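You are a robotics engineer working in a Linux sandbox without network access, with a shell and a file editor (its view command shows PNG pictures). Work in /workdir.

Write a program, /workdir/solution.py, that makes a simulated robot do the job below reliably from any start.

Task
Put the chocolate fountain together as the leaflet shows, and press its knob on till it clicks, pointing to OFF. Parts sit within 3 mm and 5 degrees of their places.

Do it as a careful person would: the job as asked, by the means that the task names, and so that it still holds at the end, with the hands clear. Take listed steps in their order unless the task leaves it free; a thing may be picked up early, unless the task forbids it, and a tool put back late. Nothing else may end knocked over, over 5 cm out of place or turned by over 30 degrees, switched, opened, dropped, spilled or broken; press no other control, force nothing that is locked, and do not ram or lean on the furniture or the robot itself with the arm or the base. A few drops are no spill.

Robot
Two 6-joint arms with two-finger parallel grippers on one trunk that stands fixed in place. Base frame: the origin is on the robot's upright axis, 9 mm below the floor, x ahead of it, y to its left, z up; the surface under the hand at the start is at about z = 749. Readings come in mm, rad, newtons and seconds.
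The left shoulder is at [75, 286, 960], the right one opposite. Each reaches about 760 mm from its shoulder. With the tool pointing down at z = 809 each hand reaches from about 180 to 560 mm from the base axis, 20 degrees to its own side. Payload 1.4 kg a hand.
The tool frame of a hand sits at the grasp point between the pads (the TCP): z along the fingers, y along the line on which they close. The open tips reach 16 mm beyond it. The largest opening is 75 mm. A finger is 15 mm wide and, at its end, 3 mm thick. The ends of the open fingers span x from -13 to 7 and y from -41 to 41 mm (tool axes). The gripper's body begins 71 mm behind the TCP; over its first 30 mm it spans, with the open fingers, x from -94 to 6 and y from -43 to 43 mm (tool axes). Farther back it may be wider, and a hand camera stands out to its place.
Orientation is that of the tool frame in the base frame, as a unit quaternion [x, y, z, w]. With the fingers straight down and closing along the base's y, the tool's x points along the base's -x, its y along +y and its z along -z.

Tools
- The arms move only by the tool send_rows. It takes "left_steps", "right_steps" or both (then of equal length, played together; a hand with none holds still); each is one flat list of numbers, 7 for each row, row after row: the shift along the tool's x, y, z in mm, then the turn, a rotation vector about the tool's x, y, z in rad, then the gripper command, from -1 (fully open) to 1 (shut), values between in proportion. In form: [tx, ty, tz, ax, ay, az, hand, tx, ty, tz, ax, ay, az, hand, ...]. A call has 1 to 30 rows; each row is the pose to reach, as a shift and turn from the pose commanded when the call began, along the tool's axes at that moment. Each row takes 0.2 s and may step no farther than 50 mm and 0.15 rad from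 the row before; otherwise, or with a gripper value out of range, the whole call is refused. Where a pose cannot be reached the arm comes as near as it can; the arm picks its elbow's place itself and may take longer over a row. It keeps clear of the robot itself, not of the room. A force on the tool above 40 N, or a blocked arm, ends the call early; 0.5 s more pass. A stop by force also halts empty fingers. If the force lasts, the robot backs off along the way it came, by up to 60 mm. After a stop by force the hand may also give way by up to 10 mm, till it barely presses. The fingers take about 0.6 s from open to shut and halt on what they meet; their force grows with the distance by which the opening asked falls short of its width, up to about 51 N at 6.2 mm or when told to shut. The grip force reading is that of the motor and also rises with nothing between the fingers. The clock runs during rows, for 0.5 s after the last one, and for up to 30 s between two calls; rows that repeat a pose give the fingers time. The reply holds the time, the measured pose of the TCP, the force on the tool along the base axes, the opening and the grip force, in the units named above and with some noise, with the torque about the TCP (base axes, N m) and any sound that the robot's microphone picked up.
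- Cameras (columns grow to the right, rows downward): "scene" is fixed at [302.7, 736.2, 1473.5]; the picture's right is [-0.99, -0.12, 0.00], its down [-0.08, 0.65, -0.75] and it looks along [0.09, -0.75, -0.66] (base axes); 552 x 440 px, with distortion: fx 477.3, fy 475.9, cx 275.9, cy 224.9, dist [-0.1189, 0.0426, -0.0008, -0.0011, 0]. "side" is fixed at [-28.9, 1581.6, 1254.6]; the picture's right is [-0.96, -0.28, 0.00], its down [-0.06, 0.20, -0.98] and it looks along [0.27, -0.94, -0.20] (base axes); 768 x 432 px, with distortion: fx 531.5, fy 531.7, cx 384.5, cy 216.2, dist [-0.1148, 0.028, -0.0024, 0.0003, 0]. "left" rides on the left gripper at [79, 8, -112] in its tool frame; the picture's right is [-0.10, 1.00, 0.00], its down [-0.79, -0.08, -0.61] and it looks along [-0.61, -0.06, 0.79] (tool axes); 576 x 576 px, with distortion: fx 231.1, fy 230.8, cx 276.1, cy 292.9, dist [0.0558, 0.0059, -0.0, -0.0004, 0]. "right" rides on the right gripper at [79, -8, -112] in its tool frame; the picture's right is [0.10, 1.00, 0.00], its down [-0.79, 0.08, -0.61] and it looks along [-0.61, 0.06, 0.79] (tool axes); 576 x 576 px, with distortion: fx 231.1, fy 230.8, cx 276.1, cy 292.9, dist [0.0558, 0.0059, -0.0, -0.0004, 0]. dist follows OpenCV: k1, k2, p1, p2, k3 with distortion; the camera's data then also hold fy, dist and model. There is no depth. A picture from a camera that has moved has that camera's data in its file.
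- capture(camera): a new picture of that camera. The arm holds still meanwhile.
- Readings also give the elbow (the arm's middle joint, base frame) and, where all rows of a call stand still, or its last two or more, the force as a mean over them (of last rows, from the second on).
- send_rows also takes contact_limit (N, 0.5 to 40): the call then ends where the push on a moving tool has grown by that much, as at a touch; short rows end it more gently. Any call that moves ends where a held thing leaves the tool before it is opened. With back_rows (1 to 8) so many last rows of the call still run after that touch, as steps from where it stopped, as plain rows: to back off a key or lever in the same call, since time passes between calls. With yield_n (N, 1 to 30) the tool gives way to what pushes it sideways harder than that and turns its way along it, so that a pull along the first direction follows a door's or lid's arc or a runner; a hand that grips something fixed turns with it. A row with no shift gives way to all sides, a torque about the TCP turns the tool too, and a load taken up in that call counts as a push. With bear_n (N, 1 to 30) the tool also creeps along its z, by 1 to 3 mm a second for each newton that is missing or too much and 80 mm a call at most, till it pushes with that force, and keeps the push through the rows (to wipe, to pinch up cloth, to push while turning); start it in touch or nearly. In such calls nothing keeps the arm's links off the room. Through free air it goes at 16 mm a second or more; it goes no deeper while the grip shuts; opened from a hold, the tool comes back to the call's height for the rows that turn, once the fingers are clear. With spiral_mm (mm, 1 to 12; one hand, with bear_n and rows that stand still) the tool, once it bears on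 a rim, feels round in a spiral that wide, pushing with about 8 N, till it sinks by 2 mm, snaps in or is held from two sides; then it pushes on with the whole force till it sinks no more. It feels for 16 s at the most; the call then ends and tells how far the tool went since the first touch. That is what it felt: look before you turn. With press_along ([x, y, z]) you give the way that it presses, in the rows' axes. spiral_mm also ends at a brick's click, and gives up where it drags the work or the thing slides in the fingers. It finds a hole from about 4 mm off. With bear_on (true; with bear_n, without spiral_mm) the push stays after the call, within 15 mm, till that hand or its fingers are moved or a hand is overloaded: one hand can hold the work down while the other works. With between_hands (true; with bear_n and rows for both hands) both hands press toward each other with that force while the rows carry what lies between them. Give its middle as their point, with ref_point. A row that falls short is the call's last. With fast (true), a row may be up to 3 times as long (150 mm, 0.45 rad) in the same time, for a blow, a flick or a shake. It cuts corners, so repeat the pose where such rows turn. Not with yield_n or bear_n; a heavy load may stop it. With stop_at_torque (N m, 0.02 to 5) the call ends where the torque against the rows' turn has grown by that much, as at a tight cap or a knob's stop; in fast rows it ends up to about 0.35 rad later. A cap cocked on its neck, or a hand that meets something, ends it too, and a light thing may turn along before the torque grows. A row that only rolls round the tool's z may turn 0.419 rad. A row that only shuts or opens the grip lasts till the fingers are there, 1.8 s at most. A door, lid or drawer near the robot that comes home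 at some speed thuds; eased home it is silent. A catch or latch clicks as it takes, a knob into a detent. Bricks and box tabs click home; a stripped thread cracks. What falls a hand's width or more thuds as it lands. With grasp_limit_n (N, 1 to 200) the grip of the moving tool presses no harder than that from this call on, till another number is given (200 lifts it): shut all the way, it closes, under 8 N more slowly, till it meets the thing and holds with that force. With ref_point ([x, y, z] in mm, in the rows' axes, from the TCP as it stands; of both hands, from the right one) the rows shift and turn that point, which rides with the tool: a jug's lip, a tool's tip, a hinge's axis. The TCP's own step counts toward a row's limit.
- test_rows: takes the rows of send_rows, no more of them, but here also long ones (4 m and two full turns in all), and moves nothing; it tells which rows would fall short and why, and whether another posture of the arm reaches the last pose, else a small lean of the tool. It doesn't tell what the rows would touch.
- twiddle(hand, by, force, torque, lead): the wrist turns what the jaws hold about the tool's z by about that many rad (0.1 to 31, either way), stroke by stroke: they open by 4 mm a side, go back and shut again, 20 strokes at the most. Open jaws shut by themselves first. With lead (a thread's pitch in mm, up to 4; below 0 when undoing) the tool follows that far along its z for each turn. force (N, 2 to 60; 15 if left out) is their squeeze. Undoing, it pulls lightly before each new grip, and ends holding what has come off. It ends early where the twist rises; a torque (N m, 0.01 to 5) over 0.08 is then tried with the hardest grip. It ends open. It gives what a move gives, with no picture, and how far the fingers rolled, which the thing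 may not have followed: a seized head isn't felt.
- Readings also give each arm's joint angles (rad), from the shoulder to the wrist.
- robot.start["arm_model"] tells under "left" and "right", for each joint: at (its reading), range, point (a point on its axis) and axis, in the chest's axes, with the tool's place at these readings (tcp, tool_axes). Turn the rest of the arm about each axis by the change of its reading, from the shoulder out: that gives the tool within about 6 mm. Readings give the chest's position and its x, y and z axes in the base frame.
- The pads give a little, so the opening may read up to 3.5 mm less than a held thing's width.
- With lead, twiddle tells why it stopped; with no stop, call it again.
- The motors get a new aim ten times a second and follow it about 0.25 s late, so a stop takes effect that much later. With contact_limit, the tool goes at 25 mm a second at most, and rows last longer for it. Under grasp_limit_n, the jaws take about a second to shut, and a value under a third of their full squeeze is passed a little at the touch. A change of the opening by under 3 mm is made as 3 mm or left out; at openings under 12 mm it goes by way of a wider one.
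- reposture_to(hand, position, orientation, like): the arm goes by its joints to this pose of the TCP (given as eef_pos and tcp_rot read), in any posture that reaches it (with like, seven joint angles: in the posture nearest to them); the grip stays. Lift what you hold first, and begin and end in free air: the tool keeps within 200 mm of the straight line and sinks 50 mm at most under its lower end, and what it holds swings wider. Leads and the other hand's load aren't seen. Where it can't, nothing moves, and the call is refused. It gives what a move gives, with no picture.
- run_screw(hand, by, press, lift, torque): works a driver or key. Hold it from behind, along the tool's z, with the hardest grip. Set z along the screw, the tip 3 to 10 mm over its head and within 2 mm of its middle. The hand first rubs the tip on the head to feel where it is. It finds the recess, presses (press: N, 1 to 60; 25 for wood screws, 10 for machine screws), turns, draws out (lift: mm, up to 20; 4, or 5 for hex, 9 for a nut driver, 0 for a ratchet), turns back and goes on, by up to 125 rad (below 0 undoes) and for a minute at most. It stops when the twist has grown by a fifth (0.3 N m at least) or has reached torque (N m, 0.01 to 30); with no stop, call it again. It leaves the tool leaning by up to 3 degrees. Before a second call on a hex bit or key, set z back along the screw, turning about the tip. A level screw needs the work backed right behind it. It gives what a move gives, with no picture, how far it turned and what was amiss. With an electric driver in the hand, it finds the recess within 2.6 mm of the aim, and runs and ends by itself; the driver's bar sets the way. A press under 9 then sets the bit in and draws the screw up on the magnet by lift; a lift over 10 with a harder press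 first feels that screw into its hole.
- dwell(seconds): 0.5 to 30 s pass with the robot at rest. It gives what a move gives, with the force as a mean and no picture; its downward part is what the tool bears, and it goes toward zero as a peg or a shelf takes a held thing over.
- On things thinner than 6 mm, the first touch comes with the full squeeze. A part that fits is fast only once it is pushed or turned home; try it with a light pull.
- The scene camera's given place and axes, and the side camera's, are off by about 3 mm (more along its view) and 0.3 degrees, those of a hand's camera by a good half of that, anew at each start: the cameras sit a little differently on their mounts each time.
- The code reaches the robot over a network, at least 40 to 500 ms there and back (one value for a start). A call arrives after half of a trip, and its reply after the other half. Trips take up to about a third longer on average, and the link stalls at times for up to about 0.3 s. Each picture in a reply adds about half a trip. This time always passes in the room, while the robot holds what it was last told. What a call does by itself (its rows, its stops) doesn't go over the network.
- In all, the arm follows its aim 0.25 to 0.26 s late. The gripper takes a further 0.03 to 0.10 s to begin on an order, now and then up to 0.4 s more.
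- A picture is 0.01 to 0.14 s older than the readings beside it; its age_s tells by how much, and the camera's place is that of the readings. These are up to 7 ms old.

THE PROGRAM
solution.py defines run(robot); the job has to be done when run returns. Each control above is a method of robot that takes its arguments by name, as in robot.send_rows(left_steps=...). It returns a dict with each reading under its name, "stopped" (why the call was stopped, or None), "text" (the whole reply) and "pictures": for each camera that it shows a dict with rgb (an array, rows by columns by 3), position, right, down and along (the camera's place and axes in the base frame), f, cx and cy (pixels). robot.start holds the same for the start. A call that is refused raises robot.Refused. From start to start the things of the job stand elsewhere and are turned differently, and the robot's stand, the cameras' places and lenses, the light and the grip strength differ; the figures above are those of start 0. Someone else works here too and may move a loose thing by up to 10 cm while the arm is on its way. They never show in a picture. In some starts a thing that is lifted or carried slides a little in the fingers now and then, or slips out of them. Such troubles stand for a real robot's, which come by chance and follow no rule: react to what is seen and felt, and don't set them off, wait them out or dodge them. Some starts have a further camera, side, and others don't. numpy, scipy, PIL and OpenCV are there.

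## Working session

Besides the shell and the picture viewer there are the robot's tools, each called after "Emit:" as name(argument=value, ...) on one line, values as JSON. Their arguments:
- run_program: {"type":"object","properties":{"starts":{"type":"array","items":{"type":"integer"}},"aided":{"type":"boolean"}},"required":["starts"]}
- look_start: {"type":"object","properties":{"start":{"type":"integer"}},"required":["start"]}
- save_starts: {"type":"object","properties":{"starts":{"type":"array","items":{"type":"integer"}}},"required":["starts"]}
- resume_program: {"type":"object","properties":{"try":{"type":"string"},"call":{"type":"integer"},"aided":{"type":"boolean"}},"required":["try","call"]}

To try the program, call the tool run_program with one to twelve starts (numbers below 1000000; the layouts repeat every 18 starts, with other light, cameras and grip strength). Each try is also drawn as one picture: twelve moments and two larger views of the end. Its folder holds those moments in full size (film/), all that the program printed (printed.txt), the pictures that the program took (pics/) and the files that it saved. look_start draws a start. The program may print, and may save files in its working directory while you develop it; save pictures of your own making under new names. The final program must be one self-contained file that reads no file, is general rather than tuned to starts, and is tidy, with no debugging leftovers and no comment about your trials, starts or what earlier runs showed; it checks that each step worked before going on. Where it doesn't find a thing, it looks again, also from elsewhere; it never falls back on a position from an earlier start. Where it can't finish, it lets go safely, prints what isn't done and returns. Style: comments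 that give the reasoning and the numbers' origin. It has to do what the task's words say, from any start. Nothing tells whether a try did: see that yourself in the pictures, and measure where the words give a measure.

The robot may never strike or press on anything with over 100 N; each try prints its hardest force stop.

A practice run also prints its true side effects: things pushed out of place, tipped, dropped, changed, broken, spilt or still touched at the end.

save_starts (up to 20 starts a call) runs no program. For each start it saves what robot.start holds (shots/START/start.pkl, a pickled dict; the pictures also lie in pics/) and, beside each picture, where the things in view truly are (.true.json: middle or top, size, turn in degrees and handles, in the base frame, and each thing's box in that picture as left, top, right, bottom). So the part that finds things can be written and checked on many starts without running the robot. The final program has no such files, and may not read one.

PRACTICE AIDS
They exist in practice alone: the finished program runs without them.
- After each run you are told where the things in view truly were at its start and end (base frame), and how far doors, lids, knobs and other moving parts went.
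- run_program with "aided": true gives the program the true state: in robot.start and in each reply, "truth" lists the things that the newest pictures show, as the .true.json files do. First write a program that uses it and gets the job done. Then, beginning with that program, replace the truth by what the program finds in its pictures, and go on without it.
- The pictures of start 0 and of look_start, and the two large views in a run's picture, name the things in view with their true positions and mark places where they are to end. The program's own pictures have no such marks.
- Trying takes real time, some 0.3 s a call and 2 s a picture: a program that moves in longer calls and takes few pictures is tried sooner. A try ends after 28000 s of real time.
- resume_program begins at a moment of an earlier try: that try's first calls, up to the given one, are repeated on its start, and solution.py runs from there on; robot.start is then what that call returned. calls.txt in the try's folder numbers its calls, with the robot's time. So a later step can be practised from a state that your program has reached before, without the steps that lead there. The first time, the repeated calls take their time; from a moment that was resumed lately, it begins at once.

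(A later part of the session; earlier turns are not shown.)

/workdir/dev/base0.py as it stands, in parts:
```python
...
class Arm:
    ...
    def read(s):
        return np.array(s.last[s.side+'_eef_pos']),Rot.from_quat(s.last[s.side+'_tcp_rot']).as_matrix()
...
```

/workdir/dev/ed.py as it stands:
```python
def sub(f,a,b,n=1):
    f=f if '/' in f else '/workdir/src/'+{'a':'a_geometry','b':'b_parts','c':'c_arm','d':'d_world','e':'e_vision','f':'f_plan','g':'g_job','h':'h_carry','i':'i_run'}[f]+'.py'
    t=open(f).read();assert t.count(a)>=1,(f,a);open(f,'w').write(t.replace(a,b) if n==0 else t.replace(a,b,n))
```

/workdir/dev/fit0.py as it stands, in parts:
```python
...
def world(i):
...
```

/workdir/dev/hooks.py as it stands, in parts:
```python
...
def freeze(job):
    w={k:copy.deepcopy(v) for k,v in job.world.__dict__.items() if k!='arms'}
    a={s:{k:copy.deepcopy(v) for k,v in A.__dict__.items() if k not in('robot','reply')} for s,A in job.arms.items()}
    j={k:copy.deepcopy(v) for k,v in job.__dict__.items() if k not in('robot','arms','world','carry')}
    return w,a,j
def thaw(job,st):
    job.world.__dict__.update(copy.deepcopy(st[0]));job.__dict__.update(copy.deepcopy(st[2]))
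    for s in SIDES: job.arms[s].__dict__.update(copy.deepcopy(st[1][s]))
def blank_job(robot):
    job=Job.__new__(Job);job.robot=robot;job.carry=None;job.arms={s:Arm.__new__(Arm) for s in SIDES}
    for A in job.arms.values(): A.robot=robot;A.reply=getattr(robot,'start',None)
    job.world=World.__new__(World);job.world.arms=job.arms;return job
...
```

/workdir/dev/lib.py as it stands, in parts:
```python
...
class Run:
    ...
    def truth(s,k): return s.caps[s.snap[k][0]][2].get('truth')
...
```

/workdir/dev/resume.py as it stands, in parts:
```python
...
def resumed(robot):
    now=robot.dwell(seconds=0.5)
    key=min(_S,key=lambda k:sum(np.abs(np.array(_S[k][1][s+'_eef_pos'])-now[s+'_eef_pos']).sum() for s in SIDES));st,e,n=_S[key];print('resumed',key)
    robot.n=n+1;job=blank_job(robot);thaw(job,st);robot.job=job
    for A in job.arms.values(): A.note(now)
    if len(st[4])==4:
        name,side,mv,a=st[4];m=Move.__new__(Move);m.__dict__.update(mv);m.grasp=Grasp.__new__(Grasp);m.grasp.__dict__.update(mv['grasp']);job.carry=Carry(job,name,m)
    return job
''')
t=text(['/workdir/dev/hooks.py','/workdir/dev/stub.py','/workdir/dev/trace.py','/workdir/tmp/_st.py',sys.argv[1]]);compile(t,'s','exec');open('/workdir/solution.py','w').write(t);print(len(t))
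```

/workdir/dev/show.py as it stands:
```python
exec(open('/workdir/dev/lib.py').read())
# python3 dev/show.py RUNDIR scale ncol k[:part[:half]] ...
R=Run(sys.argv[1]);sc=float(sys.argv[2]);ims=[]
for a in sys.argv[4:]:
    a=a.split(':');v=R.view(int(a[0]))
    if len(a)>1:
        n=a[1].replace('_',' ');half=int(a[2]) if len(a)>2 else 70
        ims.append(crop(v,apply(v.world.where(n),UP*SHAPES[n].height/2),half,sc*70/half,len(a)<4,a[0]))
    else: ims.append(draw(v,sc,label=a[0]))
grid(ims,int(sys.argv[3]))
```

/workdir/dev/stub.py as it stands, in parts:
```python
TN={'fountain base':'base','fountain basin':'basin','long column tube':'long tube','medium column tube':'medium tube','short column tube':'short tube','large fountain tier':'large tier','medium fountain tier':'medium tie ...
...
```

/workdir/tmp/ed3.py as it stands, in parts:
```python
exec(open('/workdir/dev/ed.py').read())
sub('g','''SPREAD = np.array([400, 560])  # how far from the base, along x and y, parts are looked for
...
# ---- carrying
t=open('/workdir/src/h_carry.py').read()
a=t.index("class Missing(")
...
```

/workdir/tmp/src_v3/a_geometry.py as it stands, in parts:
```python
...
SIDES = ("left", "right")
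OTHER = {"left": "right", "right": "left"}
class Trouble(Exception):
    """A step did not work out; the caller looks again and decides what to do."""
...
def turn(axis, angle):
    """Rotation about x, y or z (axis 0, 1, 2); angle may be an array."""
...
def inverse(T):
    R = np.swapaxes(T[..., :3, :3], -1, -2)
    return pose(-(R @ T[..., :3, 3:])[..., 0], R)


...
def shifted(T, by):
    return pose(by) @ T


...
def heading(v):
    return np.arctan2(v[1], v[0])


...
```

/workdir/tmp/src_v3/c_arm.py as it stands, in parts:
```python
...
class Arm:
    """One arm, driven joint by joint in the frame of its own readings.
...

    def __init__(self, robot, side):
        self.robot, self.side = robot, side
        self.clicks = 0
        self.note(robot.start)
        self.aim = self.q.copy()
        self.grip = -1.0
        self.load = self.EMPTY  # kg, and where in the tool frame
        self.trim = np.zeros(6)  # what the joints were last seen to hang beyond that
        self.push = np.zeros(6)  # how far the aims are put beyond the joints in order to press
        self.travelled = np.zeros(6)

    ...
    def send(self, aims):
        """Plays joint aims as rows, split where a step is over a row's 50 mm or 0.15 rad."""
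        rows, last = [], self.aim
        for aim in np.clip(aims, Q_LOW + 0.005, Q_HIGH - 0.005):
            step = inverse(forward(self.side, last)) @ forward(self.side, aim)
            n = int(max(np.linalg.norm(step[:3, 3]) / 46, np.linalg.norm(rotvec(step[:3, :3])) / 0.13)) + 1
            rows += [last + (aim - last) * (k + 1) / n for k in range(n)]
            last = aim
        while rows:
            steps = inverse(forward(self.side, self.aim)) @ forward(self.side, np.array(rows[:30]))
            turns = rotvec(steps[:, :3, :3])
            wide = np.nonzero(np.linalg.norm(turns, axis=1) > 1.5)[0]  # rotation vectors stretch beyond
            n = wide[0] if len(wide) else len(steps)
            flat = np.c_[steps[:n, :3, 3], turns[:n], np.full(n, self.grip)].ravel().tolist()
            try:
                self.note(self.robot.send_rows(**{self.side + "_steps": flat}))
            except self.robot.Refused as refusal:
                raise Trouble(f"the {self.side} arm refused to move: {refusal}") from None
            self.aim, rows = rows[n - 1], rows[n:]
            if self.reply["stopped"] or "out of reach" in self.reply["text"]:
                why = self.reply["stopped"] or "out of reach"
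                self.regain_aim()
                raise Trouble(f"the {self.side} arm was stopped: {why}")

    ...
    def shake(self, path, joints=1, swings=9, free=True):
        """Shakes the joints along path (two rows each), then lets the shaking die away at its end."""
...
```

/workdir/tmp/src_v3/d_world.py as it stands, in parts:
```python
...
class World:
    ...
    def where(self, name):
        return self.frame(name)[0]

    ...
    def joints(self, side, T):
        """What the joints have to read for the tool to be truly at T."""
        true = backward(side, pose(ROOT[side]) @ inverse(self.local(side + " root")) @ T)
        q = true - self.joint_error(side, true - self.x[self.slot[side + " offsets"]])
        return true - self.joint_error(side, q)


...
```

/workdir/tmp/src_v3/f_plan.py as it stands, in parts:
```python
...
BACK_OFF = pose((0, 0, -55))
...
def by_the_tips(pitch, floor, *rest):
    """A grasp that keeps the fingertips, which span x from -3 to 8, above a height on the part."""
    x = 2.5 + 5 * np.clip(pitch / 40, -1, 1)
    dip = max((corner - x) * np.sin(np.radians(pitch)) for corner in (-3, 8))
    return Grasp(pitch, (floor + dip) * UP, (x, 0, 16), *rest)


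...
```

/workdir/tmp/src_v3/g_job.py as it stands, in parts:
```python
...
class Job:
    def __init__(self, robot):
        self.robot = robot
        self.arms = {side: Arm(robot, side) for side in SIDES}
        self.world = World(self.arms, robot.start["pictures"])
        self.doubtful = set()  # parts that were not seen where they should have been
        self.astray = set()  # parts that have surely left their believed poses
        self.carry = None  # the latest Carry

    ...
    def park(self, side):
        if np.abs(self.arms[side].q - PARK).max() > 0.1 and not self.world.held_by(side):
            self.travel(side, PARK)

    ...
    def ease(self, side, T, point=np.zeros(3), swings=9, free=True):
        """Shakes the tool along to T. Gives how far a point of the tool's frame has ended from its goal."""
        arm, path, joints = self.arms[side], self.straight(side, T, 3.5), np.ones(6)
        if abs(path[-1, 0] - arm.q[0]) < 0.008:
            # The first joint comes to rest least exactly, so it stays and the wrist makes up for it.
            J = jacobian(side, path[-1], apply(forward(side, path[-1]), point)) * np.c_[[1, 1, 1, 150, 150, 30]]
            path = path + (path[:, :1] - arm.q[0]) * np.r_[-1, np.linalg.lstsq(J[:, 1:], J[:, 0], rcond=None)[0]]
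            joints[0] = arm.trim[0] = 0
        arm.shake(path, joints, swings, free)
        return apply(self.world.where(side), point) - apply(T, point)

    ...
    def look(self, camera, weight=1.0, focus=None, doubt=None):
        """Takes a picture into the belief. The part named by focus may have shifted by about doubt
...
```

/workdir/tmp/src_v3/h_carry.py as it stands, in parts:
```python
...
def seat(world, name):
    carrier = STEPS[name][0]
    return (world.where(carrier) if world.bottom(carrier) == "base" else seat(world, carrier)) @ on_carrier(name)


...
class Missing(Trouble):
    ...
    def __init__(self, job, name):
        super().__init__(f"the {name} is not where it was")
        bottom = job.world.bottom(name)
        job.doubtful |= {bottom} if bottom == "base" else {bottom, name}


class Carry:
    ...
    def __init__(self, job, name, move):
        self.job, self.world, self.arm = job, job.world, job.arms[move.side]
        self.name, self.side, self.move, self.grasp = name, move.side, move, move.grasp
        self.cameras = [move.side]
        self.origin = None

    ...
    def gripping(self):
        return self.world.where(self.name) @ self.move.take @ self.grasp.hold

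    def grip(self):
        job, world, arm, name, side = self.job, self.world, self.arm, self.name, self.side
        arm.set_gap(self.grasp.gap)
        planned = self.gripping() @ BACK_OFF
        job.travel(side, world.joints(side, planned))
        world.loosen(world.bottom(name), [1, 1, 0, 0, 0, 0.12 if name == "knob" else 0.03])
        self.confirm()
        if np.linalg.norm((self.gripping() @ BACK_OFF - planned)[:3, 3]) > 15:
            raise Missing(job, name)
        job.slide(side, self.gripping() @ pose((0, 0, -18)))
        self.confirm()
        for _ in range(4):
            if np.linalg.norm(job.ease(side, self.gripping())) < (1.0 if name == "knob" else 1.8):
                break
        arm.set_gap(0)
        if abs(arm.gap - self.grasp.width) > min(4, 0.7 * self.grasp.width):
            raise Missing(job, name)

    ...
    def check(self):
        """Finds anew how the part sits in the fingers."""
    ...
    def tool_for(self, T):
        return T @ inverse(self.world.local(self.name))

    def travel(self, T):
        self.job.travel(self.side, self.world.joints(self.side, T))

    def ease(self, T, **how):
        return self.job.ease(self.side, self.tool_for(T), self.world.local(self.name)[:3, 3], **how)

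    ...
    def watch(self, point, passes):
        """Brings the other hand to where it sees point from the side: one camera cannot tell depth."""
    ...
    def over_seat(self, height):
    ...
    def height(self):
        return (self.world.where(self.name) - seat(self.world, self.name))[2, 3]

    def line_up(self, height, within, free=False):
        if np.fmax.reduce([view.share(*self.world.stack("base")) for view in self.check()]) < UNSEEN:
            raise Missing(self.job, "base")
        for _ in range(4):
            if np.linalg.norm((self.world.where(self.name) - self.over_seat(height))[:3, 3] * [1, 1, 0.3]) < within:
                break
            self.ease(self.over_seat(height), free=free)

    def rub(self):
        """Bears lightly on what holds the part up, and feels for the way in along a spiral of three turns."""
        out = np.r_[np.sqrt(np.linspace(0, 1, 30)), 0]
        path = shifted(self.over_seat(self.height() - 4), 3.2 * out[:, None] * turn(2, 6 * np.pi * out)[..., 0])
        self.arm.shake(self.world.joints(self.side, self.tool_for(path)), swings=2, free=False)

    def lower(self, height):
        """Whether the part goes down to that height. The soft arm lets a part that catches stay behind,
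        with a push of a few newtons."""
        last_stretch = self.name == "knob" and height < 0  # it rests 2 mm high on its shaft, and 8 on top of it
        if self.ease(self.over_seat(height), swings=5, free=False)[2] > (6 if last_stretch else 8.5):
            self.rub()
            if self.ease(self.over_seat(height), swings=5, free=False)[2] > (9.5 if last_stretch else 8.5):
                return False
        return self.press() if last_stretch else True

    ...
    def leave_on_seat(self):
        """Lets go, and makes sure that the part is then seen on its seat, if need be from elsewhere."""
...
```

```bash
cd /workdir && cat > tmp/p1.py <<'E'
exec(open('/workdir/dev/ed.py').read())
sub('c','''    def __init__(self, robot, side):
        self.robot, self.side = robot, side
''','''    def __init__(self, robot, side, arms):
        self.robot, self.side, self.arms = robot, side, arms
''')
sub('c','''                why = self.reply["stopped"] or "out of reach"
''','''                why, other = self.reply["stopped"] or "out of reach", self.arms[OTHER[self.side]]
                if self.reply["stopped"]:  # that also makes the other hand aim at where it is
                    other.aim = other.q.copy()
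''')
sub('g','''        self.arms = {side: Arm(robot, side) for side in SIDES}
''','''        self.arms = {}
        for side in SIDES:
            self.arms[side] = Arm(robot, side, self.arms)
''')
sub('/workdir/dev/hooks.py',"not in('robot','reply')","not in('robot','reply','arms')")
sub('/workdir/dev/hooks.py',"A.robot=robot;","A.robot=robot;A.arms=job.arms;")
sub('g','np.c_[[1, 1, 1, 150, 150, 30]]','np.c_[[1, 1, 1, 50, 50, 15]]')
sub('f','which span x from -3 to 8','which span x from -8 to 8')
sub('f','for corner in (-3, 8))','for corner in (-8, 8))')
sub('h','''        for _ in range(4):
            if np.linalg.norm(job.ease(side, self.gripping())) < (1.0 if name == "knob" else 1.8):
                break
''','''        for k in range(8):  # an outstretched arm comes to rest up to 5 mm off
            if np.linalg.norm(job.ease(side, self.gripping())) < (1.0 if name == "knob" else 1.8) + 0.35 * k:
                break
        else:
            raise Trouble(f"the fingers do not get to the {name}")
''')
t=open('/workdir/src/h_carry.py').read();a=t.index('    def rub(');b=t.index('    def lower(')
t=t[:a]+'''    def rub(self):
        """Bears lightly on what holds the part up, and feels for the way in along spirals of three turns."""
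        out = np.r_[np.sqrt(np.linspace(0, 1, 30)), 0]
        spiral = 3.0 * out[:, None] * turn(2, 6 * np.pi * out)[..., 0]
        goal = aim = self.over_seat(self.height() - 8)
        for _ in range(3):
            if self.ease(aim, swings=3, free=False)[2] < 3.5:
                return
            # Held up, the soft arm also gives way to the side, so its aim is moved against that.
            aim = shifted(aim, (goal - self.world.where(self.name))[:3, 3] * [1, 1, 0])
            self.arm.shake(self.world.joints(self.side, self.tool_for(shifted(aim, spiral))), swings=2, free=False)

'''+t[b:];open('/workdir/src/h_carry.py','w').write(t)
E
python3 tmp/p1.py && grep -n "Arm(" dev/*.py; cat > tmp/e26.py <<'E'
def main(robot):
    job=resumed(robot);c=job.carry;w=job.world
    c.travel(c.tool_for(c.over_seat(6))@BACK_OFF);c.watch(c.over_seat(12)[:3,3],[c.over_seat(0)]);c.check();c.ease(c.over_seat(16));c.line_up(16,1.5,True)
    press=c.press;c.press=lambda:True;res=[]
    for k in range(6):
        c.line_up(13,0.7,True);n=robot.n
        ok=c.lower(-3);job.look(c.cameras[-1]);T={TN.get(t['name']):t for t in robot.truth}
        res.append((ok,robot.n-n,round(c.height(),1),T['knob']['centre'][2]-T['base']['centre'][2]+20 if 'knob' in T and 'base' in T else None));print('TRIAL',res[-1])
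        if k<5: c.ease(shifted(c.over_seat(15),[2*np.cos(k),2*np.sin(k),0]),free=False)
    print('PRESS',press());print('RES',res);c.leave_on_seat()
    for s in SIDES: job.park(s)
E
python3 dev/resume.py tmp/e26.py 025_start38:358 025_start52:393 025_start40:369; sed -n '355,361p' runs/025_start38/calls.txt | cut -c1-100
```

```text
dev/aims.py:3:    R=Run(r);A={s:Arm(FakeRobot(R.start),s) for s in SIDES};T={s:forward(s,A[s].q) for s in SIDES};out=[]
dev/stub.py:19:        s.arms=arms or {k:StubArm(PARK) for k in SIDES}
735368
355 1075.5 s send_rows
356 1077.0 s send_rows
357 1079.8 s send_rows
358 1080.1 s capture
359 1085.0 s send_rows
360 1088.2 s send_rows
361 1092.9 s send_rows
```

Emit:
resume_program(try="025_start38", call=358, aided=true)

```text
start 38: the program ran to its end; ended at 1539 s after 134 calls; force stops 0; side effects: none; picture: runs/026_start38/film.png
truly, at the start (base frame, mm): fountain base middle [418.0, -2.0, 806.0], turned 99.0 degrees; fountain basin middle [293.0, 198.0, 761.0], turned -75.0 degrees; long column tube middle [492.0, 156.0, 791.0], turned 101.0 degrees; large fountain tier middle [371.0, -357.0, 759.0], turned 10.0 degrees; medium column tube middle [367.0, -144.0, 779.0], turned -81.0 degrees; medium fountain tier middle [527.0, -219.0, 757.0], turned -139.0 degrees; short column tube middle [600.0, -10.0, 771.0], turned -100.0 degrees; small fountain tier middle [512.0, 269.0, 755.0], turned 41.0 degrees; fountain crown middle [584.0, 137.0, 759.0], turned -71.0 degrees; fountain auger middle [686.0, -250.0, 847.0], turned -67.0 degrees; fountain knob middle [294.0, -187.0, 753.0], turned -67.0 degrees; green lead middle [464.0, -516.0, 744.0]; orange lead middle [484.0, -622.0, 744.0]; green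 plug middle [594.0, -463.0, 749.0], turned -79.0 degrees; green plug middle [604.0, -514.0, 749.0], turned -79.0 degrees
truly, at the end (base frame, mm): fountain base middle [418.0, -2.0, 806.0], turned 99.0 degrees; fountain basin middle [378.0, -7.0, 836.0], turned -98.0 degrees; long column tube middle [378.0, -8.0, 870.0], turned 82.0 degrees; large fountain tier middle [379.0, -8.0, 888.0], turned 124.0 degrees; medium column tube middle [378.0, -8.0, 944.0], turned -110.0 degrees; medium fountain tier middle [378.0, -8.0, 952.0], turned -106.0 degrees; short column tube middle [378.0, -9.0, 998.0], turned -105.0 degrees; small fountain tier middle [379.0, -9.0, 1000.0], turned 6.0 degrees; fountain crown middle [379.0, -9.0, 1032.0], turned -82.0 degrees; fountain auger middle [378.0, -8.0, 934.0], turned -35.0 degrees; fountain knob middle [500.0, 12.0, 786.0], turned 105.0 degrees
truly, parts that move: date tag printer roll cover turns from 0 (shut) to 100 (open) degrees: -0 at the start, -0 to -0 on the way, -0 at the end
```

```bash
cd /workdir; dev/lg 026_start38 0 900 150 | grep -v look# | sed 's/ trim.*//; s/ease left //' | head -90
```

```text
resumed 025_start38:358
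 367 1109s [-0.2 1.8 -0.8] rel [-0.1 -1.8 15.2] lean 0.2 yaw 0.1
 370 1116s [-0.9 -1.5 -2.2] rel [1.2 1.4 13.8] lean 0.3 yaw 0.0
 371 1120s [-0.8 -0.7 -1.6] rel [1 0.6 14.4] lean 0.7 yaw 0.0
 374 1127s [-0.1 -1.4 2.9] rel [0.4 1.4 15.9] lean 0.2 yaw -0.1
 375 1132s [0 -0.8 1 ] rel [0.1 0.8 14 ] lean 0.4 yaw 0.0
 376 1136s [-0.7 0.2 -1.6] rel [0.7 -0.3 11.4] lean 0.6 yaw 0.1
 377 1140s [0.1 -0.4 0.2] rel [-0 0.5 13.2] lean 0.6 yaw 0.1
 378 1145s [2.2 -1.4 10.3] rel [-2 1.8 7.3] lean 0.7 yaw 0.3
 378 1145s RUB knob left p-15 y-120 w32 c9 cpu 4
 379 1148s [3.6 -1.9 8.2] rel [-3.3 2.5 7.5] lean 1.2 yaw 0.1
 383 1165s [2.8 0.1 3 ] rel [0.5 -2.1 2.3] lean 0.6 yaw 0.0
 384 1168s [-0.5 1.6 5.2] rel [0.2 -1.6 2.2] lean 0.3 yaw -0.2
TRIAL (True, 8, np.float64(3.0), 3.0)
 386 1175s [-0.5 0.2 -0.9] rel [-1.5 0.1 14.1] lean 0.1 yaw -0.1
 389 1181s [-0.7 0.6 -2.2] rel [0.6 -0.7 10.8] lean 1.0 yaw -0.3
 390 1185s [-0.1 1 -2.3] rel [-0.1 -1 10.7] lean 1.0 yaw -0.1
 391 1190s [-0.9 1.1 -2.6] rel [0.7 -1.2 10.4] lean 1.1 yaw -0.3
 392 1194s [0.1 0.6 0.1] rel [-0.2 -0.6 13.1] lean 1.1 yaw -0.4
 393 1198s [3.9 -1.6 11.8] rel [-3.6 2.2 8.8] lean 2.2 yaw -0.3
 393 1198s RUB knob left p-15 y-120 w32 c9 cpu 5
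 394 1201s [5 1.7 7.6] rel [-5.2 -0.8 8.4] lean 0.9 yaw 0.2
 398 1219s [3.3 -3.4 8 ] rel [2.5 4.8 8.8] lean 1.1 yaw 0.0
 402 1237s [3.5 -3.4 3.3] rel [-0.1 -0 4.1] lean 1.1 yaw 0.2
 403 1240s [2.8 -2 11.5] rel [-2.4 2.4 8.5] lean 1.3 yaw -0.0
TRIAL (False, 12, np.float64(8.3), 8.0)
 405 1246s [0.5 -0.4 0.2] rel [-1.8 -1 15.2] lean 0.0 yaw 0.2
 408 1252s [0.5 1 0.9] rel [-0.6 -0.9 13.9] lean 1.1 yaw -0.4
 409 1257s [1.6 0.1 1.5] rel [-1.6 0.1 14.5] lean 1.4 yaw -0.5
 410 1261s [-0.9 0.4 -3.7] rel [0.8 -0.5 9.3] lean 0.3 yaw 0.1
 411 1266s [-0.3 0.5 -1.5] rel [0.2 -0.6 11.5] lean 0.2 yaw 0.1
 412 1270s [0.9 -0.7 9.4] rel [-0.7 0.8 6.4] lean 0.8 yaw -0.2
 412 1270s RUB knob left p-15 y-120 w32 c9 cpu 6
 413 1273s [3.8 -1.4 11.7] rel [-3.5 2 10.1] lean 1.1 yaw -0.2
 417 1291s [3.6 -1.9 7.3] rel [0.3 0.5 5.7] lean 1.1 yaw 0.0
 421 1309s [3.4 -2.2 7.7] rel [0.3 0.2 6.1] lean 1.1 yaw 0.1
 425 1328s [4.8 -3 11.1] rel [-4.2 3.7 8.1] lean 1.6 yaw -0.1
TRIAL (False, 15, np.float64(8.6), 8.0)
 427 1334s [-2 0.7 -3.9] rel [2.4 -2.9 11.1] lean 0.7 yaw 0.2
 430 1340s [2.6 -0.5 4.6] rel [-2.5 0.9 17.6] lean 0.7 yaw -0.0
 431 1345s [-0.3 0.5 0.1] rel [0.2 -0.6 13.1] lean 0.2 yaw 0.2
 432 1350s [4 -3.2 10.7] rel [-3.4 3.8 7.7] lean 1.5 yaw 0.1
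 432 1350s RUB knob left p-15 y-120 w32 c9 cpu 7
 433 1352s [3.5 -1.8 7.9] rel [-3.1 2.4 7.6] lean 1.0 yaw 0.0
 437 1370s [3.4 -2 3.3] rel [0.2 0.1 3 ] lean 1.0 yaw 0.0
 438 1373s [0.5 -0.5 7.6] rel [-0.4 0.6 4.6] lean 0.7 yaw -0.1
TRIAL (True, 8, np.float64(4.9), 5.0)
 440 1379s [0.2 -0.1 -2.5] rel [1.7 -0.5 12.5] lean 0.6 yaw -0.1
 443 1385s [0.6 -0.3 2.5] rel [-0.5 0.4 15.5] lean 0.5 yaw -0.1
 444 1390s [0.1 0.5 0.7] rel [-0.2 -0.5 13.7] lean 0.4 yaw -0.1
 445 1394s [3.3 -2 10.7] rel [-2.9 2.5 7.7] lean 1.5 yaw -0.2
 445 1394s RUB knob left p-15 y-120 w32 c9 cpu 8
 446 1397s [3 -1.2 7.8] rel [-2.7 1.7 7.6] lean 1.6 yaw -0.2
 450 1414s [3 -1.4 2.9] rel [0 0.2 2.6] lean 0.7 yaw -0.1
 451 1418s [0.4 -0.2 5.9] rel [-0.4 0.3 2.9] lean 0.2 yaw -0.1
TRIAL (True, 8, np.float64(3.1), 3.0)
 453 1424s [-2.2 0.9 -5.9] rel [3.6 -0 9.1] lean 0.8 yaw -0.1
 456 1430s [-0.4 -0.1 -2.2] rel [0.5 0 10.8] lean 0.2 yaw 0.0
 457 1435s [0.3 0.5 -3.5] rel [-0.4 -0.4 9.5] lean 0.2 yaw 0.1
 458 1439s [0.2 0.2 -0.8] rel [-0.2 -0.2 12.2] lean 0.1 yaw 0.0
 459 1444s [3 -1.8 10.5] rel [-2.6 2.2 7.5] lean 1.1 yaw -0.0
 459 1444s RUB knob left p-15 y-120 w32 c9 cpu 9
 460 1446s [3.2 -1.7 10.3] rel [-2.9 2.2 9.8] lean 1.1 yaw -0.0
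 464 1464s [2.4 -1.9 8.1] rel [0.9 0.1 7.6] lean 0.8 yaw 0.3
 468 1482s [3.1 -2.5 10.3] rel [-0.6 0.7 9.8] lean 1.0 yaw 0.1
 472 1501s [1.5 -1 9.8] rel [-1.3 1.2 6.8] lean 0.8 yaw -0.1
TRIAL (False, 15, np.float64(7.6), 7.0)
 473 1501s PRESS knob left p-15 y-120 w32 c9 cpu 10
 [call 482 send_rows ['heard: snap'] None ]
PRESS True
RES [(True, 8, np.float64(3.0), 3.0), (False, 12, np.float64(8.3), 8.0), (False, 15, np.float64(8.6), 8.0), (True, 8, np.float64(4.9), 5.0), (True, 8,
 485 gap 42 -> 42.3
END 492 1539.3 cpu 10.354725938
```

```bash
cd /workdir && cat > dev/kyaw.py <<'E'
exec(open('/workdir/dev/lib.py').read())
# knob yaw, true vs believed, at each look once it is in the hand
for d in [d for a in sys.argv[1:] for d in sorted(glob.glob(f'/workdir/runs/{a}'))]:
    R=Run(os.path.basename(d));out=[];by=None
    for k,(n,cam,pre,post) in enumerate(R.snap):
        T={TN.get(t['name']):t for t in R.truth(k) or ()}
        if 'base' in T: by=T['base']['yaw']
        if post[0]['parent'].get('knob') in('left','right','shaft') and 'knob' in T and by is not None:
            j=R.job(pre);thaw(j,post);w=j.world
            if np.linalg.norm((w.where('knob')-seat(w,'knob'))[:3,3])<30:
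                out.append(f"{n}:{(T['knob']['yaw']-by+180)%360-180:.0f}/{np.degrees(heading((inverse(seat(w,'knob'))@w.where('knob'))[:,0])):.0f}"+'*'*(w.parent['knob']=='shaft'))
                eb=(np.degrees(heading(w.where('base')[:,0]))-(by-90)+180)%360-180
    if out: print(os.path.basename(d),f'base err {eb:.1f}',' '.join(out[::2][-14:]+out[-1:]))
E
python3 dev/kyaw.py '026*' '025*' '021*' '018*'; sed -n '/^def knob/,/^$/p;/"knob"/p' src/b_parts.py; grep -n "shaft" src/b_parts.py
```

```text
026_start38 base err 0.5 368:3/-0 372:3/0 385:3/-0 388:3/-1 406:4/-0 426:5/0 429:5/-0 441:5/-0 452:5/0 455:5/-0 487:6/1* 488:6/1*
025_start38 base err 0.6 749:1/-0 758:2/0 770:2/1 782:2/0 826:0/0 833:0/0 845:1/-0 857:1/0 869:2/0 910:0/0 916:0/-0 928:0/-0 939:1/0 947:1/0 948:1/0
025_start40 base err -0.6 377:0/0 382:0/-0 391:0/0 403:0/0 412:1/0 453:1/0 460:0/0 468:0/0 479:0/-0 503:-2/-0 563:1/0 567:1/0 582:1/1* 589:1/1* 592:1/1*
025_start43 base err 1.0 507:1/-0 511:0/-1 538:0/-0 563:0/0 582:-1/-1* 589:-1/-1* 592:-1/-1*
025_start45 base err -0.6 398:1/0 405:1/0 417:2/0 444:3/1 460:2/2* 466:2/2* 469:2/2*
025_start46 base err -0.4 435:-2/0 455:-2/-1* 464:-2/-1* 464:-2/-1*
025_start48 base err -0.4 386:-1/0 390:-1/1 408:-2/-1* 415:-2/-1* 418:-2/-1*
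025_start49 base err -0.4 425:-1/-1 429:-1/0 450:-1/0* 456:-1/0* 459:-1/0*
025_start52 base err 0.0 401:0/-0 406:-1/-1 418:0/0 429:0/0 439:0/0 484:0/-1 489:0/-0 516:1/1 534:0/-0* 541:0/-0* 544:0/-0*
021_start18 base err -0.2 394:0/0 408:0/-0 412:-1/-1*
021_start20 base err 0.2 367:1/0 374:1/-0 390:1/-0 395:1/1* 396:1/1*
021_start26 base err 0.2 361:1/-0 366:1/0 374:2/1 378:1/0 383:1/0 440:0/-1 447:1/0 451:1/0 465:1/-0 470:1/-0* 471:1/-0*
021_start30 base err -0.4 391:0/0 395:0/1 414:-1/-0 419:-1/-0* 420:-1/-1*
018_start1 base err -0.6 342:-2/0 346:-2/-0 347:-2/-0
018_start6 base err -0.4 347:0/-1 351:2/1 352:2/1
    "knob": Shape([(0, 0, 0), (16, 0, 1), (16, 6.5, 0.7), (0, 8, 0)], 0.01,
          "crown": [74, 180], "knob": [120, 180], "large tier": [180], "medium tier": [180], "small tier": [180]}
122:    "shaft": Shape([(0, 0, 0), (8, 0, 0), (8, 2, 1), (3, 2, 0), (3, 10, 0), (0, 10, 0)]),
```

```bash
cd /workdir && grep "look#" runs/026_start38/printed.txt | tail -8 | cut -c1-120; python3 dev/show.py 026_start38 6 3 0:knob:40 21:knob:40 22:knob:40 24:knob:40 25:knob:40; sed -n '1,135p' src/b_parts.py
```

```text
 441  1379s look#16 left base:75/26 basin:87/51 knob:66/83  |
 442  1379s look#17 right base:54/119 basin:57/138 lati:55/25 knob:58/36  |
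 452  1418s look#18 right base:57/117 basin:58/138 lati:56/25 knob:56/39  | peg[ 4.  2. -1.]
 454  1424s look#19 left base:73/27 basin:82/47 knob:65/83  |
 455  1424s look#20 right base:53/119 basin:56/138 lati:56/25 knob:50/39  |
 473  1501s look#21 right base:52/119 basin:55/138 lati:56/25 knob:47/39  |
 487  1523s look#22 left base:87/35 basin:92/65 lati:100/21 knob:71/76  |
 488  1523s look#23 right base:51/121 basin:59/138 lati:59/25 knob:45/49  |
# ---------------------------------------------------------------- the parts and the hand

class Shape:
    """A part in its own frame: origin in the middle of its foot, z up its axis.

    outline: (radius, height, how sharp a ring it shows there) along its section; blocks: (low, high) corners of
    what is not round; bulk: the section to keep clear of, where that is not the outline.
    """

    CELL, BORDER = 0.5, 64.0

    def __init__(self, outline, kg=0.0, blocks=(), bulk=None):
        self.outline = np.array(outline, float)
        self.blocks = [np.array(b, float) for b in blocks]
        self.bulk = np.array(bulk or outline, float)[:, :2]
        self.kg = kg
        self.radius = self.bulk[:, 0].max()
        self.height = max([self.bulk[:, 1].max()] + [b[1, 2] for b in self.blocks])
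        self.span = max([self.radius] + [np.hypot(*np.abs(b[:, :2]).max(0)) for b in self.blocks])
        free = np.ones((int((self.height + 2 * self.BORDER) / self.CELL),
                        int((self.radius + self.BORDER) / self.CELL)), np.uint8)
        cv2.fillPoly(free, [np.round((self.bulk + [0, self.BORDER]) / self.CELL).astype(np.int32)], 0)
        self.field = self.CELL * (cv2.distanceTransform(free, cv2.DIST_L2, 5)
                                  - cv2.distanceTransform(1 - free, cv2.DIST_L2, 5))
        skin = []
        for a, b in zip(self.bulk, np.roll(self.bulk, -1, 0)):
            for r, z in np.linspace(a, b, int(np.linalg.norm(b - a) / 22) + 1, endpoint=False):
                around = np.linspace(0, 2 * np.pi, int(r / 3) + 4, endpoint=False)
                skin += [(r * np.cos(t), r * np.sin(t), z) for t in around]
        self.skin = np.array(skin + [corner for b in self.blocks for corner in itertools.product(*b.T)])
        self.lines = [np.array(pair) for b in self.blocks for pair in itertools.combinations(itertools.product(*b.T), 2)
                      if np.count_nonzero(np.subtract(*pair)) == 1]

    def distance(self, X):
        """From points in the part's frame to its surface; it tops out at BORDER."""
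        rows = np.clip((X[:, 2] + self.BORDER) / self.CELL + 0.5, 0, self.field.shape[0] - 1).astype(int)
        cols = np.clip(np.hypot(X[:, 0], X[:, 1]) / self.CELL + 0.5, 0, self.field.shape[1] - 1).astype(int)
        return np.min([self.field[rows, cols]] + [box_distance(X, *b) for b in self.blocks], 0)

    def hides(self, X, eye):
        """Which points lie behind the part for an eye (all in the part's frame)."""
        d = unit(eye - X)[:, None] + 1e-9
        x, y, z = (X[:, None, i] for i in range(3))
        (r0, z0), (r1, z1) = self.outline[:-1, :2].T, self.outline[1:, :2].T
        flat = z0 == z1
        t = (z0 - z) / d[..., 2]
        r = np.hypot(x + t * d[..., 0], y + t * d[..., 1])
        hit = flat & (t > 0.3) & ((r - r0) * (r - r1) < 0)
        # Every other stretch of the outline is a cone; the ray meets it where a t^2 + 2 b t + c = 0.
        taper = (r1 - r0) / (z1 - z0 + flat)
        radius, growth = r0 + taper * (z - z0), taper * d[..., 2]
        a = d[..., 0] ** 2 + d[..., 1] ** 2 - growth ** 2
        b = x * d[..., 0] + y * d[..., 1] - radius * growth
        square = b * b - a * (x * x + y * y - radius ** 2)
        for sign in (-1, 1):
            t = (sign * np.sqrt(np.maximum(square, 0)) - b) / a
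            hit |= ~flat & (square > 1e-3) & (t > 0.3) & ((z + t * d[..., 2] - z0) * (z + t * d[..., 2] - z1) <= 0)
        return np.any([hit.any(1)] + [behind_planes(X, eye, box_planes(*b)) for b in self.blocks], 0)

    def edges(self, eye, focal):
        """Points some 4 pixels apart on the edges that an eye sees, their directions, and their sharpness."""
        pitch = 4 * np.linalg.norm(eye) / focal
        off_axis, X, along, trust = np.hypot(*eye[:2]), [], [], []
        lines = [(a, b, 1.0) for a, b in self.lines]
        for (r, z, sharp), (r1, z1, _) in zip(self.outline, np.roll(self.outline, -1, 0)):
            if sharp:
                ring = turn(2, np.linspace(0, 2 * np.pi, int(np.clip(2 * np.pi * r / pitch, 10, 70)), endpoint=False))
                X += [r * ring[..., 0] + z * UP]
                along += [ring[..., 1]]
                trust += [sharp] * len(ring)
            graze = (r + (r1 - r) / max(z1 - z, 1e-9) * (eye[2] - z)) / off_axis
            if z1 > z + 5 and abs(graze) < 1:  # a wall, seen edge-on at two places
                for out in (level(heading(eye) + sign * np.arccos(graze)) for sign in (-1, 1)):
                    lines.append((r * out + z * UP, r1 * out + z1 * UP, 1.0))
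        for a, b, sharp in lines:
            n = int(np.clip(np.linalg.norm(np.cross(b - a, unit(eye - a))) / pitch, 1, 14))
            X += [a + (np.arange(n)[:, None] + 0.5) / n * (b - a)]
            along += [np.tile(unit(b - a), (n, 1))]
            trust += [sharp] * n
        shown = ~self.hides(np.vstack(X), eye)
        return np.vstack(X)[shown], np.vstack(along)[shown], np.array(trust)[shown]


def box_planes(low, high):
    return np.block([[np.eye(3), -high[:, None]], [-np.eye(3), low[:, None]]])


def behind_planes(X, eye, planes):
    """Which points a convex solid hides from an eye."""
    outside = X @ planes[:, :3].T + planes[:, 3]
    rate = (eye - X) @ planes[:, :3].T + 1e-9
    enters = np.where(rate < 0, -outside / rate, 0.003).max(1)
    return np.maximum(enters, 0.003) < np.where(rate > 0, -outside / rate, 1).min(1)


def ray_distance(X, eye, centres):
    """How near the line from each point to the eye comes to each centre: (points, centres)."""
    rays, to = X - eye, centres - eye
    length = (rays * rays).sum(1)[:, None]
    t = np.clip(rays @ to.T / length, 0, 1)
    return np.sqrt(np.maximum((to * to).sum(1) - 2 * t * (rays @ to.T) + t * t * length, 0))


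def box_distance(X, low, high):
    d = np.maximum(low - X, X - high)
    return np.linalg.norm(np.maximum(d, 0), axis=-1) + np.minimum(d.max(-1), 0)


def tube(h, kg):
    return Shape([(17.5, 0, 1), (21, 0, 1), (21, h - 30, 1), (17, h - 30, 1), (17, h - 1.5, 1), (15.5, h, 0),
                  (13.4, h, 1), (13.4, 14, 0), (17.5, 14, 0)], kg)


def tier(r, h, kg):
    return Shape([(r, 0, 1), (23, h - 13, 1), (23, h, 1), (17.4, h, 1), (17.4, h - 16, 0), (r - 4, 0, 0)], kg)


# Sizes in mm, from fitting these outlines to close pictures taken from many sides.
SHAPES = {
    "base": Shape([(0, 0, 0), (80, 0, 0.3), (73, 68, 0.4), (50, 73, 0), (17, 75, 1), (17, 95.5, 1), (15.5, 97, 0),
                   (4, 97, 0), (4, 128.2, 1), (0, 129, 0)], blocks=[((70, -36, 0), (160, 36, 30))]),
    "shaft": Shape([(0, 0, 0), (8, 0, 0), (8, 2, 1), (3, 2, 0), (3, 10, 0), (0, 10, 0)]),
    "peg": Shape([(0, 0, 0), (30, 0, 0), (30, 9, 1), (4, 10, 0), (4, 36, 0), (0, 36, 0)]),
    "basin": Shape([(17.5, 0, 1), (75, 0, 0), (93, 21, 0.6), (93, 40, 1), (89.5, 40, 1), (89.5, 21, 0), (74, 4, 0),
                    (17.5, 4, 1)], 0.25),
    "auger": Shape([(0, 0, 0), (11, 0, 1), (11, 34, 1), (5, 34, 0), (5, 192, 0), (0, 192, 0)], 0.03,
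                   bulk=[(0, 0), (11, 0), (12, 34), (12, 188), (5, 192), (0, 192)]),
    "long tube": tube(100, 0.1),
    "large tier": tier(66, 36, 0.1),
    "medium tube": tube(76, 0.07),
    "medium tier": tier(53, 32, 0.07),
    "short tube": tube(60, 0.05),
    "small tier": tier(40, 28, 0.04),
    "crown": Shape([(17.5, 0, 1), (21, 0, 1), (21, 18, 0), (28, 24, 1), (28, 36, 1), (24.8, 36, 1), (24.8, 25, 0),
                    (13.4, 20, 0), (13.4, 14, 0), (17.5, 14, 0)], 0.04),Traceback (most recent call last):
  File "/workdir/dev/show.py", line 5, in <module>
    a=a.split(':');v=R.view(int(a[0]))
                     ~~~~~~^^^^^^^^^^^
  File "<string>", line 15, in view
IndexError: list index out of range
```

View /workdir/tmp/a.png

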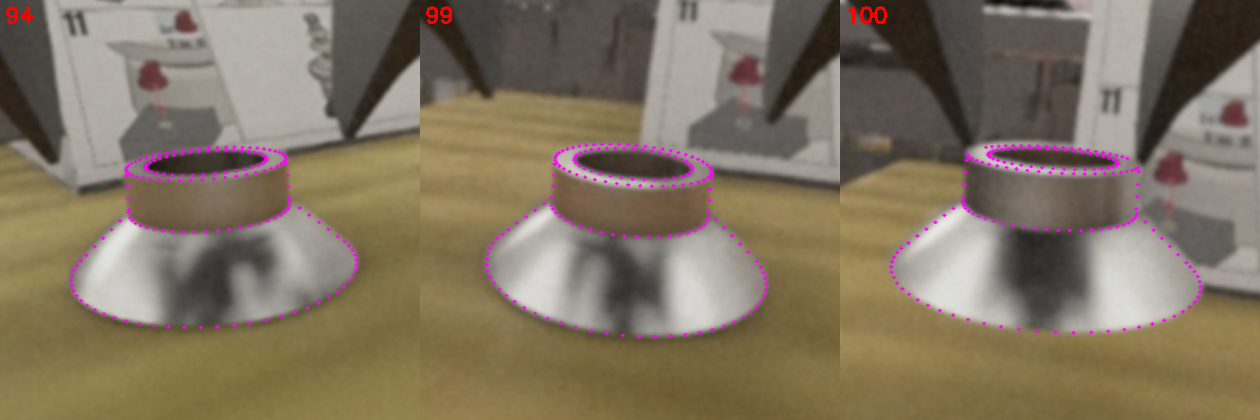

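```bash
cd /workdir && python3 dev/show.py 026_start38 6 3 19:knob:36 22:knob:30 23:knob:30; sed -n '135,150p' src/b_parts.py; sed -n '/^class View/,/^class TableMap/p' src/e_vision.py
```

```text
                    (13.4, 20, 0), (13.4, 14, 0), (17.5, 14, 0)], 0.04),
    "knob": Shape([(0, 0, 0), (16, 0, 1), (16, 6.5, 0.7), (0, 8, 0)], 0.01,
                  blocks=[((-15, -6, 7), (15, 6, 23.7)), ((3, -1.5, 23), (12.5, 1.5, 24))]),  # its fin, its white mark
}
SHAFT_ON_BASE = pose((124, 0, 30))  # the base's x axis points along its panel
AUGER_ON_PEG = pose((0, 0, 10))

# Degrees by which a part can rest tipped over: on each side of its section's hull that bears it.
TIPPED = {"auger": [90], "long tube": [90, 180], "medium tube": [90, 180], "short tube": [90, 98, 180],
          "crown": [74, 180], "knob": [120, 180], "large tier": [180], "medium tier": [180], "small tier": [180]}


def tipped(name, degrees):
    """A part tipped that far, on a level top with its middle over the origin."""
    T = pose(R=turn(0, np.radians(degrees))) @ pose(-UP * SHAPES[name].height / 2)
    rings = (HEADINGS[:, None, :3, ::2] @ SHAPES[name].bulk[..., None]).reshape(-1, 3)
class View:
    """One picture, with the arms as they stood when it was taken."""

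    def __init__(self, world, camera, picture):
        self.world, self.camera = world, camera
        self.arms = {side: copy.copy(arm) for side, arm in world.arms.items()}
        self.focal = np.array([picture["f"], picture.get("fy", picture["f"])])
        self.centre = np.array([picture["cx"], picture["cy"]])
        self.dist = picture.get("dist", [0] * 5)
        rgb = np.asarray(picture["rgb"], np.float32)[:365 if camera in SIDES else None]  # then comes the hand's body
        self.image = cv2.GaussianBlur(np.sqrt(rgb / 255), (0, 0), 0.6)
        self.fields, self.seen = {}, {}

    def share(self, *names, points=20):
        """The share of these parts' edge points that were found; nan if too few are in sight to tell."""
        shares, counts = np.transpose([self.seen.get(name, (0, 0)) for name in names])
        return shares @ counts / counts.sum() if counts.sum() >= points else np.nan

    def eye(self):
        return self.world.frame(self.camera + " camera", self.arms)[0]

    def field(self, blur):
        if blur not in self.fields:
            self.fields[blur] = edge_field(self.image, blur)
        return self.fields[blur]

    def project(self, X, eye):
        Y = (X - eye[:3, 3].astype(X.dtype)) @ eye[:3, :3].astype(X.dtype)
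        depth = np.maximum(Y[..., 2], 0.3 * np.hypot(Y[..., 0], Y[..., 1]) + 1e-6)
        x, y = Y[..., 0] / depth, Y[..., 1] / depth
        k1, k2, p1, p2, k3 = self.dist
        r = np.minimum(x * x + y * y, 3.2 if self.camera in SIDES else 1)  # the lens model ends at the corners
        g = 1 + r * (k1 + r * (k2 + r * k3))
        return np.stack([x * g + 2 * p1 * x * y + p2 * (r + 2 * x * x),
                         y * g + p1 * (r + 2 * y * y) + 2 * p2 * x * y], -1) * self.focal + self.centre

    def within(self, uv):
        return ((uv > 4) & (uv < np.array(self.image.shape[1::-1]) - 5)).all(-1)

    def robot_solids(self):
        """What of the robot can get in the way: convex pieces (as planes) and balls."""
        solids, balls = [box_planes(*np.array(box)) for box in TRUNK], []
        for side, arm in self.arms.items():
            points, axes, T = self.world.links(side, arm.q[None])
            solids += [planes @ inverse(T[0]) for planes in hand_planes(arm.gap)]
            if side != self.camera:
                centres, radii = link_balls(points, axes)
                balls += [np.c_[centres[0], radii], np.c_[apply(T[0], WRIST_BALLS[:, :3]), WRIST_BALLS[:, 3] + 4]]
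        return solids, np.vstack(balls)

    def covers(self):
        return (*self.robot_solids(), {name: self.world.frame(name, self.arms)[0] for name in self.world.parts()})

    def shows(self, W, eye, covers, but=None):
        """Which points are in the picture, and behind neither the robot nor a part."""
        solids, balls, parts = covers
        at, shown = eye[:3, 3], self.within(self.project(W, eye))
        for planes in solids:
            shown[shown] = ~behind_planes(W[shown], at, planes)
        shown[shown] = (ray_distance(W[shown], at, balls[:, :3]) > balls[:, 3]).all(1)
        names = [name for name in parts if name != but]
        passes = ray_distance(W, at, np.reshape([middle(name, parts[name]) for name in names], (-1, 3)))
        for name, distance in zip(names, passes.T):
            near = shown & (distance < np.hypot(SHAPES[name].span, SHAPES[name].height / 2))
            if near.any():
                shown[near] = ~SHAPES[name].hides(apply(inverse(parts[name]), W[near]), apply(inverse(parts[name]), at))
        return shown

    def outline(self, name, T, eye, covers):
        """The edge points of a part at T that show: in its own frame, in the picture, and their normals there."""
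        X, along, trust = SHAPES[name].edges(apply(inverse(T), eye[:3, 3]), self.focal[0])
        shown = self.shows(apply(T, X), eye, covers, name)
        uv = self.project(apply(T, X[shown]), eye)
        tangent = unit(self.project(apply(T, (X + 0.1 * along)[shown]), eye) - uv)
        return X[shown], uv, tangent[:, ::-1] * [-1, 1], trust[shown]

    def agreement(self, uv, normals, blur=0.6):
        """For each of k sets of points (k, n, 2): how well the picture's edges run through them, up to 1."""
        return (sample(self.field(blur), uv) * doubled(normals).astype(np.float32)).sum(2).mean(1)

    def nearest_edges(self, uv, normals, reach):
        """The edge nearest to each point along its normal, and how clear it is (0 to 1)."""
        t = np.arange(-reach - 1, reach + 1.01, 0.25)
        line, along = uv[:, None] + t[:, None] * normals[:, None], (normals[:, ::-1] * [1, -1])[:, None]
        colours = sum(sample(self.image, line + k * along, cv2.INTER_CUBIC) for k in (-1, 0, 1)) / 3
        step, t = np.linalg.norm(colours[:, 4:] - colours[:, :-4], axis=2), t[3:-3]
        before, here, after = step[:, :-2], step[:, 1:-1], step[:, 2:]
        merit = ((here > before) & (here >= after)) * np.minimum(here, 0.08) * np.exp(-1.4 * (t / reach) ** 2)
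        best = np.arange(len(uv)), merit.argmax(1)
        a, b, c = before[best], here[best], after[best]
        found = uv + (t[best[1]] + 0.25 * np.clip(0.5 * (a - c) / (a - 2 * b + c - 1e-9), -1, 1))[:, None] * normals
        parallel = (unit(sample(self.field(0.6), found[None])[0]) * doubled(normals)).sum(1) > 0.6
        return found, np.clip((b - 0.015) / 0.04, 0, 1) * parallel * (merit[best] > 0)

    def relative(self, name):
        """How a part moves against the camera for each unknown."""
        return self.world.frame(name, self.arms)[1] - self.world.frame(self.camera + " camera", self.arms)[1]

    def search(self, names, P):
        """Where these parts may be several pixels from their believed places, shifts the belief to the
        best match among thousands of guesses, drawn ever closer round the best ones.
        P is the doubt to draw from; what is left of it once they are pinned down is given back."""
        world, eye, covers = self.world, self.eye(), self.covers()
        outlines = {name: self.outline(name, covers[2][name], eye, covers) for name in names}
        if sum(len(o[0]) for o in outlines.values()) < 12:
            return P
        rng = np.random.default_rng(0)
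        W = np.vstack([apply(covers[2][name], o[0]) for name, o in outlines.items()])
        some = rng.permutation(len(W))[:220]
        W, normals = W[some], np.vstack([o[2] for o in outlines.values()])[some]
        B, pivot = self.relative(max(names, key=lambda name: len(outlines[name][0]))), W.mean(0)
        B[:3] += np.cross(B[3:].T, pivot).T
        spread = np.linalg.cholesky(B @ P @ B.T + 1e-12 * np.eye(6))

        def pixels(guesses):
            moves = guesses @ spread.T
            return self.project(apply(pose(pivot + moves[:, :3], rotation(moves[:, 3:])), W - pivot).astype(np.float32), eye)

        doubt = np.sqrt(((pixels(np.eye(6)) - pixels(np.zeros((1, 6)))) ** 2).sum((0, 2)).mean())
        if doubt < 1.5:
            return P
        count = int(np.clip(100 * doubt, 300, 1200))
        guesses = np.vstack([np.zeros(6), rng.normal(size=(3 * count, 6))])
        for stage, blur in enumerate([b for b in (5, 4, 3, 3, 2, 2, 1.3) if b < doubt / 1.5] + [1.3, 0.6]):
            merit = self.agreement(pixels(guesses), normals, blur) * np.exp(-0.006 * (guesses ** 2).sum(1))
            best = guesses[np.argsort(-merit)[:25]]
            guesses = np.vstack([best, best[rng.integers(0, 25, count)] + 0.6 * (
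                best[rng.integers(0, 25, count)] - best[rng.integers(0, 25, count)]) * rng.random((count, 1))
                + rng.normal(size=(count, 6)) * 0.35 * 0.7 ** stage * rng.random((count, 1))])
        gain = np.linalg.solve(spread, B @ P).T
        world.x = world.x + gain @ best[0]
        return P - 0.999 * gain @ gain.T

    def absorb(self, groups=(), weight=1.0):
        """Corrects the belief by this picture. Gives, for each part in sight, the share of its edge
        points that were found and their number. groups: lists of parts to search for first."""
        world = self.world
        world.renew_play(self.arms)
        believed, names, P = world.x.copy(), world.parts(), world.P
        for group in groups:
            P = self.search(group, P)
        for reach in (3.5, 2.2, 1.5, 1.5):
            eye, covers, matches, seen = self.eye(), self.covers(), {}, {}
            for name in names:
                X, uv, normals, trust = self.outline(name, covers[2][name], eye, covers)
                if len(X) >= 8:
                    found, clear = self.nearest_edges(uv, normals, reach)
                    share = np.average(clear * (np.linalg.norm(found - uv, axis=1) < 0.8 * reach), weights=trust)
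                    seen[name] = share, len(X)
                    if share > 0.25:  # clutter gives up to about 0.3, a true match 0.5 and more
                        matches[name] = X, found, normals, clear * trust ** 2 * min(4 * share - 1, 1)
            names = list(seen)
            for _ in range(3):
                H, g = self.evidence(matches, reach / 2.5)
                blend = np.eye(len(g)) + weight * world.P @ H
                world.x = world.x + np.linalg.solve(blend, weight * world.P @ g + believed - world.x)
        P = np.linalg.solve(blend, world.P)
        world.P = (P + P.T) / 2
        return seen

    def evidence(self, matches, scatter):
        """The normal equations that the matched edge points give for the unknowns."""
        world = self.world
        eye, C = world.frame(self.camera + " camera", self.arms)
        H, g = np.zeros_like(world.P), np.zeros_like(world.x)
        for name, (X, found, normals, clear) in matches.items():
            T, A = world.frame(name, self.arms)
            W = apply(T, X)
            uv = self.project(W + 0.01 * np.eye(4, 3)[:, None], eye)
            miss = ((found - uv[3]) * normals).sum(1)
            slope = ((uv[:3] - uv[3]) * normals).sum(2).T / 0.01
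            J = np.c_[slope, np.cross(W, slope)]
            # An edge is good to 0.4 pixels, but neighbours err together: a part counts as 20 points at most.
            w = clear / (1 + (miss / scatter) ** 2) ** 2 / 0.4 ** 2 * min(1, 20 / (clear.sum() + 1))
            H += (A - C).T @ (J.T * w @ J) @ (A - C)
            g += (A - C).T @ (J.T @ (w * miss))
        return H, g


# ---------------------------------------------------------------- finding parts on the table

# Besides its edges, this tells the heading of a part that is not round: a blend of red, green and blue, points
# that have much of it and points that have little. Wood lies round the grey panel; the red fin has a white mark.
MARKS = {"base": ((2, 0, -1), [(x, y, 0) for x in (105, 125, 145) for y in (-58, 58)] + [(182, -20, 0), (182, 20, 0)],
                  [(x, y, 30.5) for x in (105, 125, 145) for y in (-28, 28)] + [(153, -20, 30.5), (153, 20, 30.5)]),
         "knob": ((0, 1, 0), [(x, 0, 24.5) for x in (5, 8, 11)], [(-x, 0, 24.5) for x in (5, 8, 11)])}


class TableMap:
```

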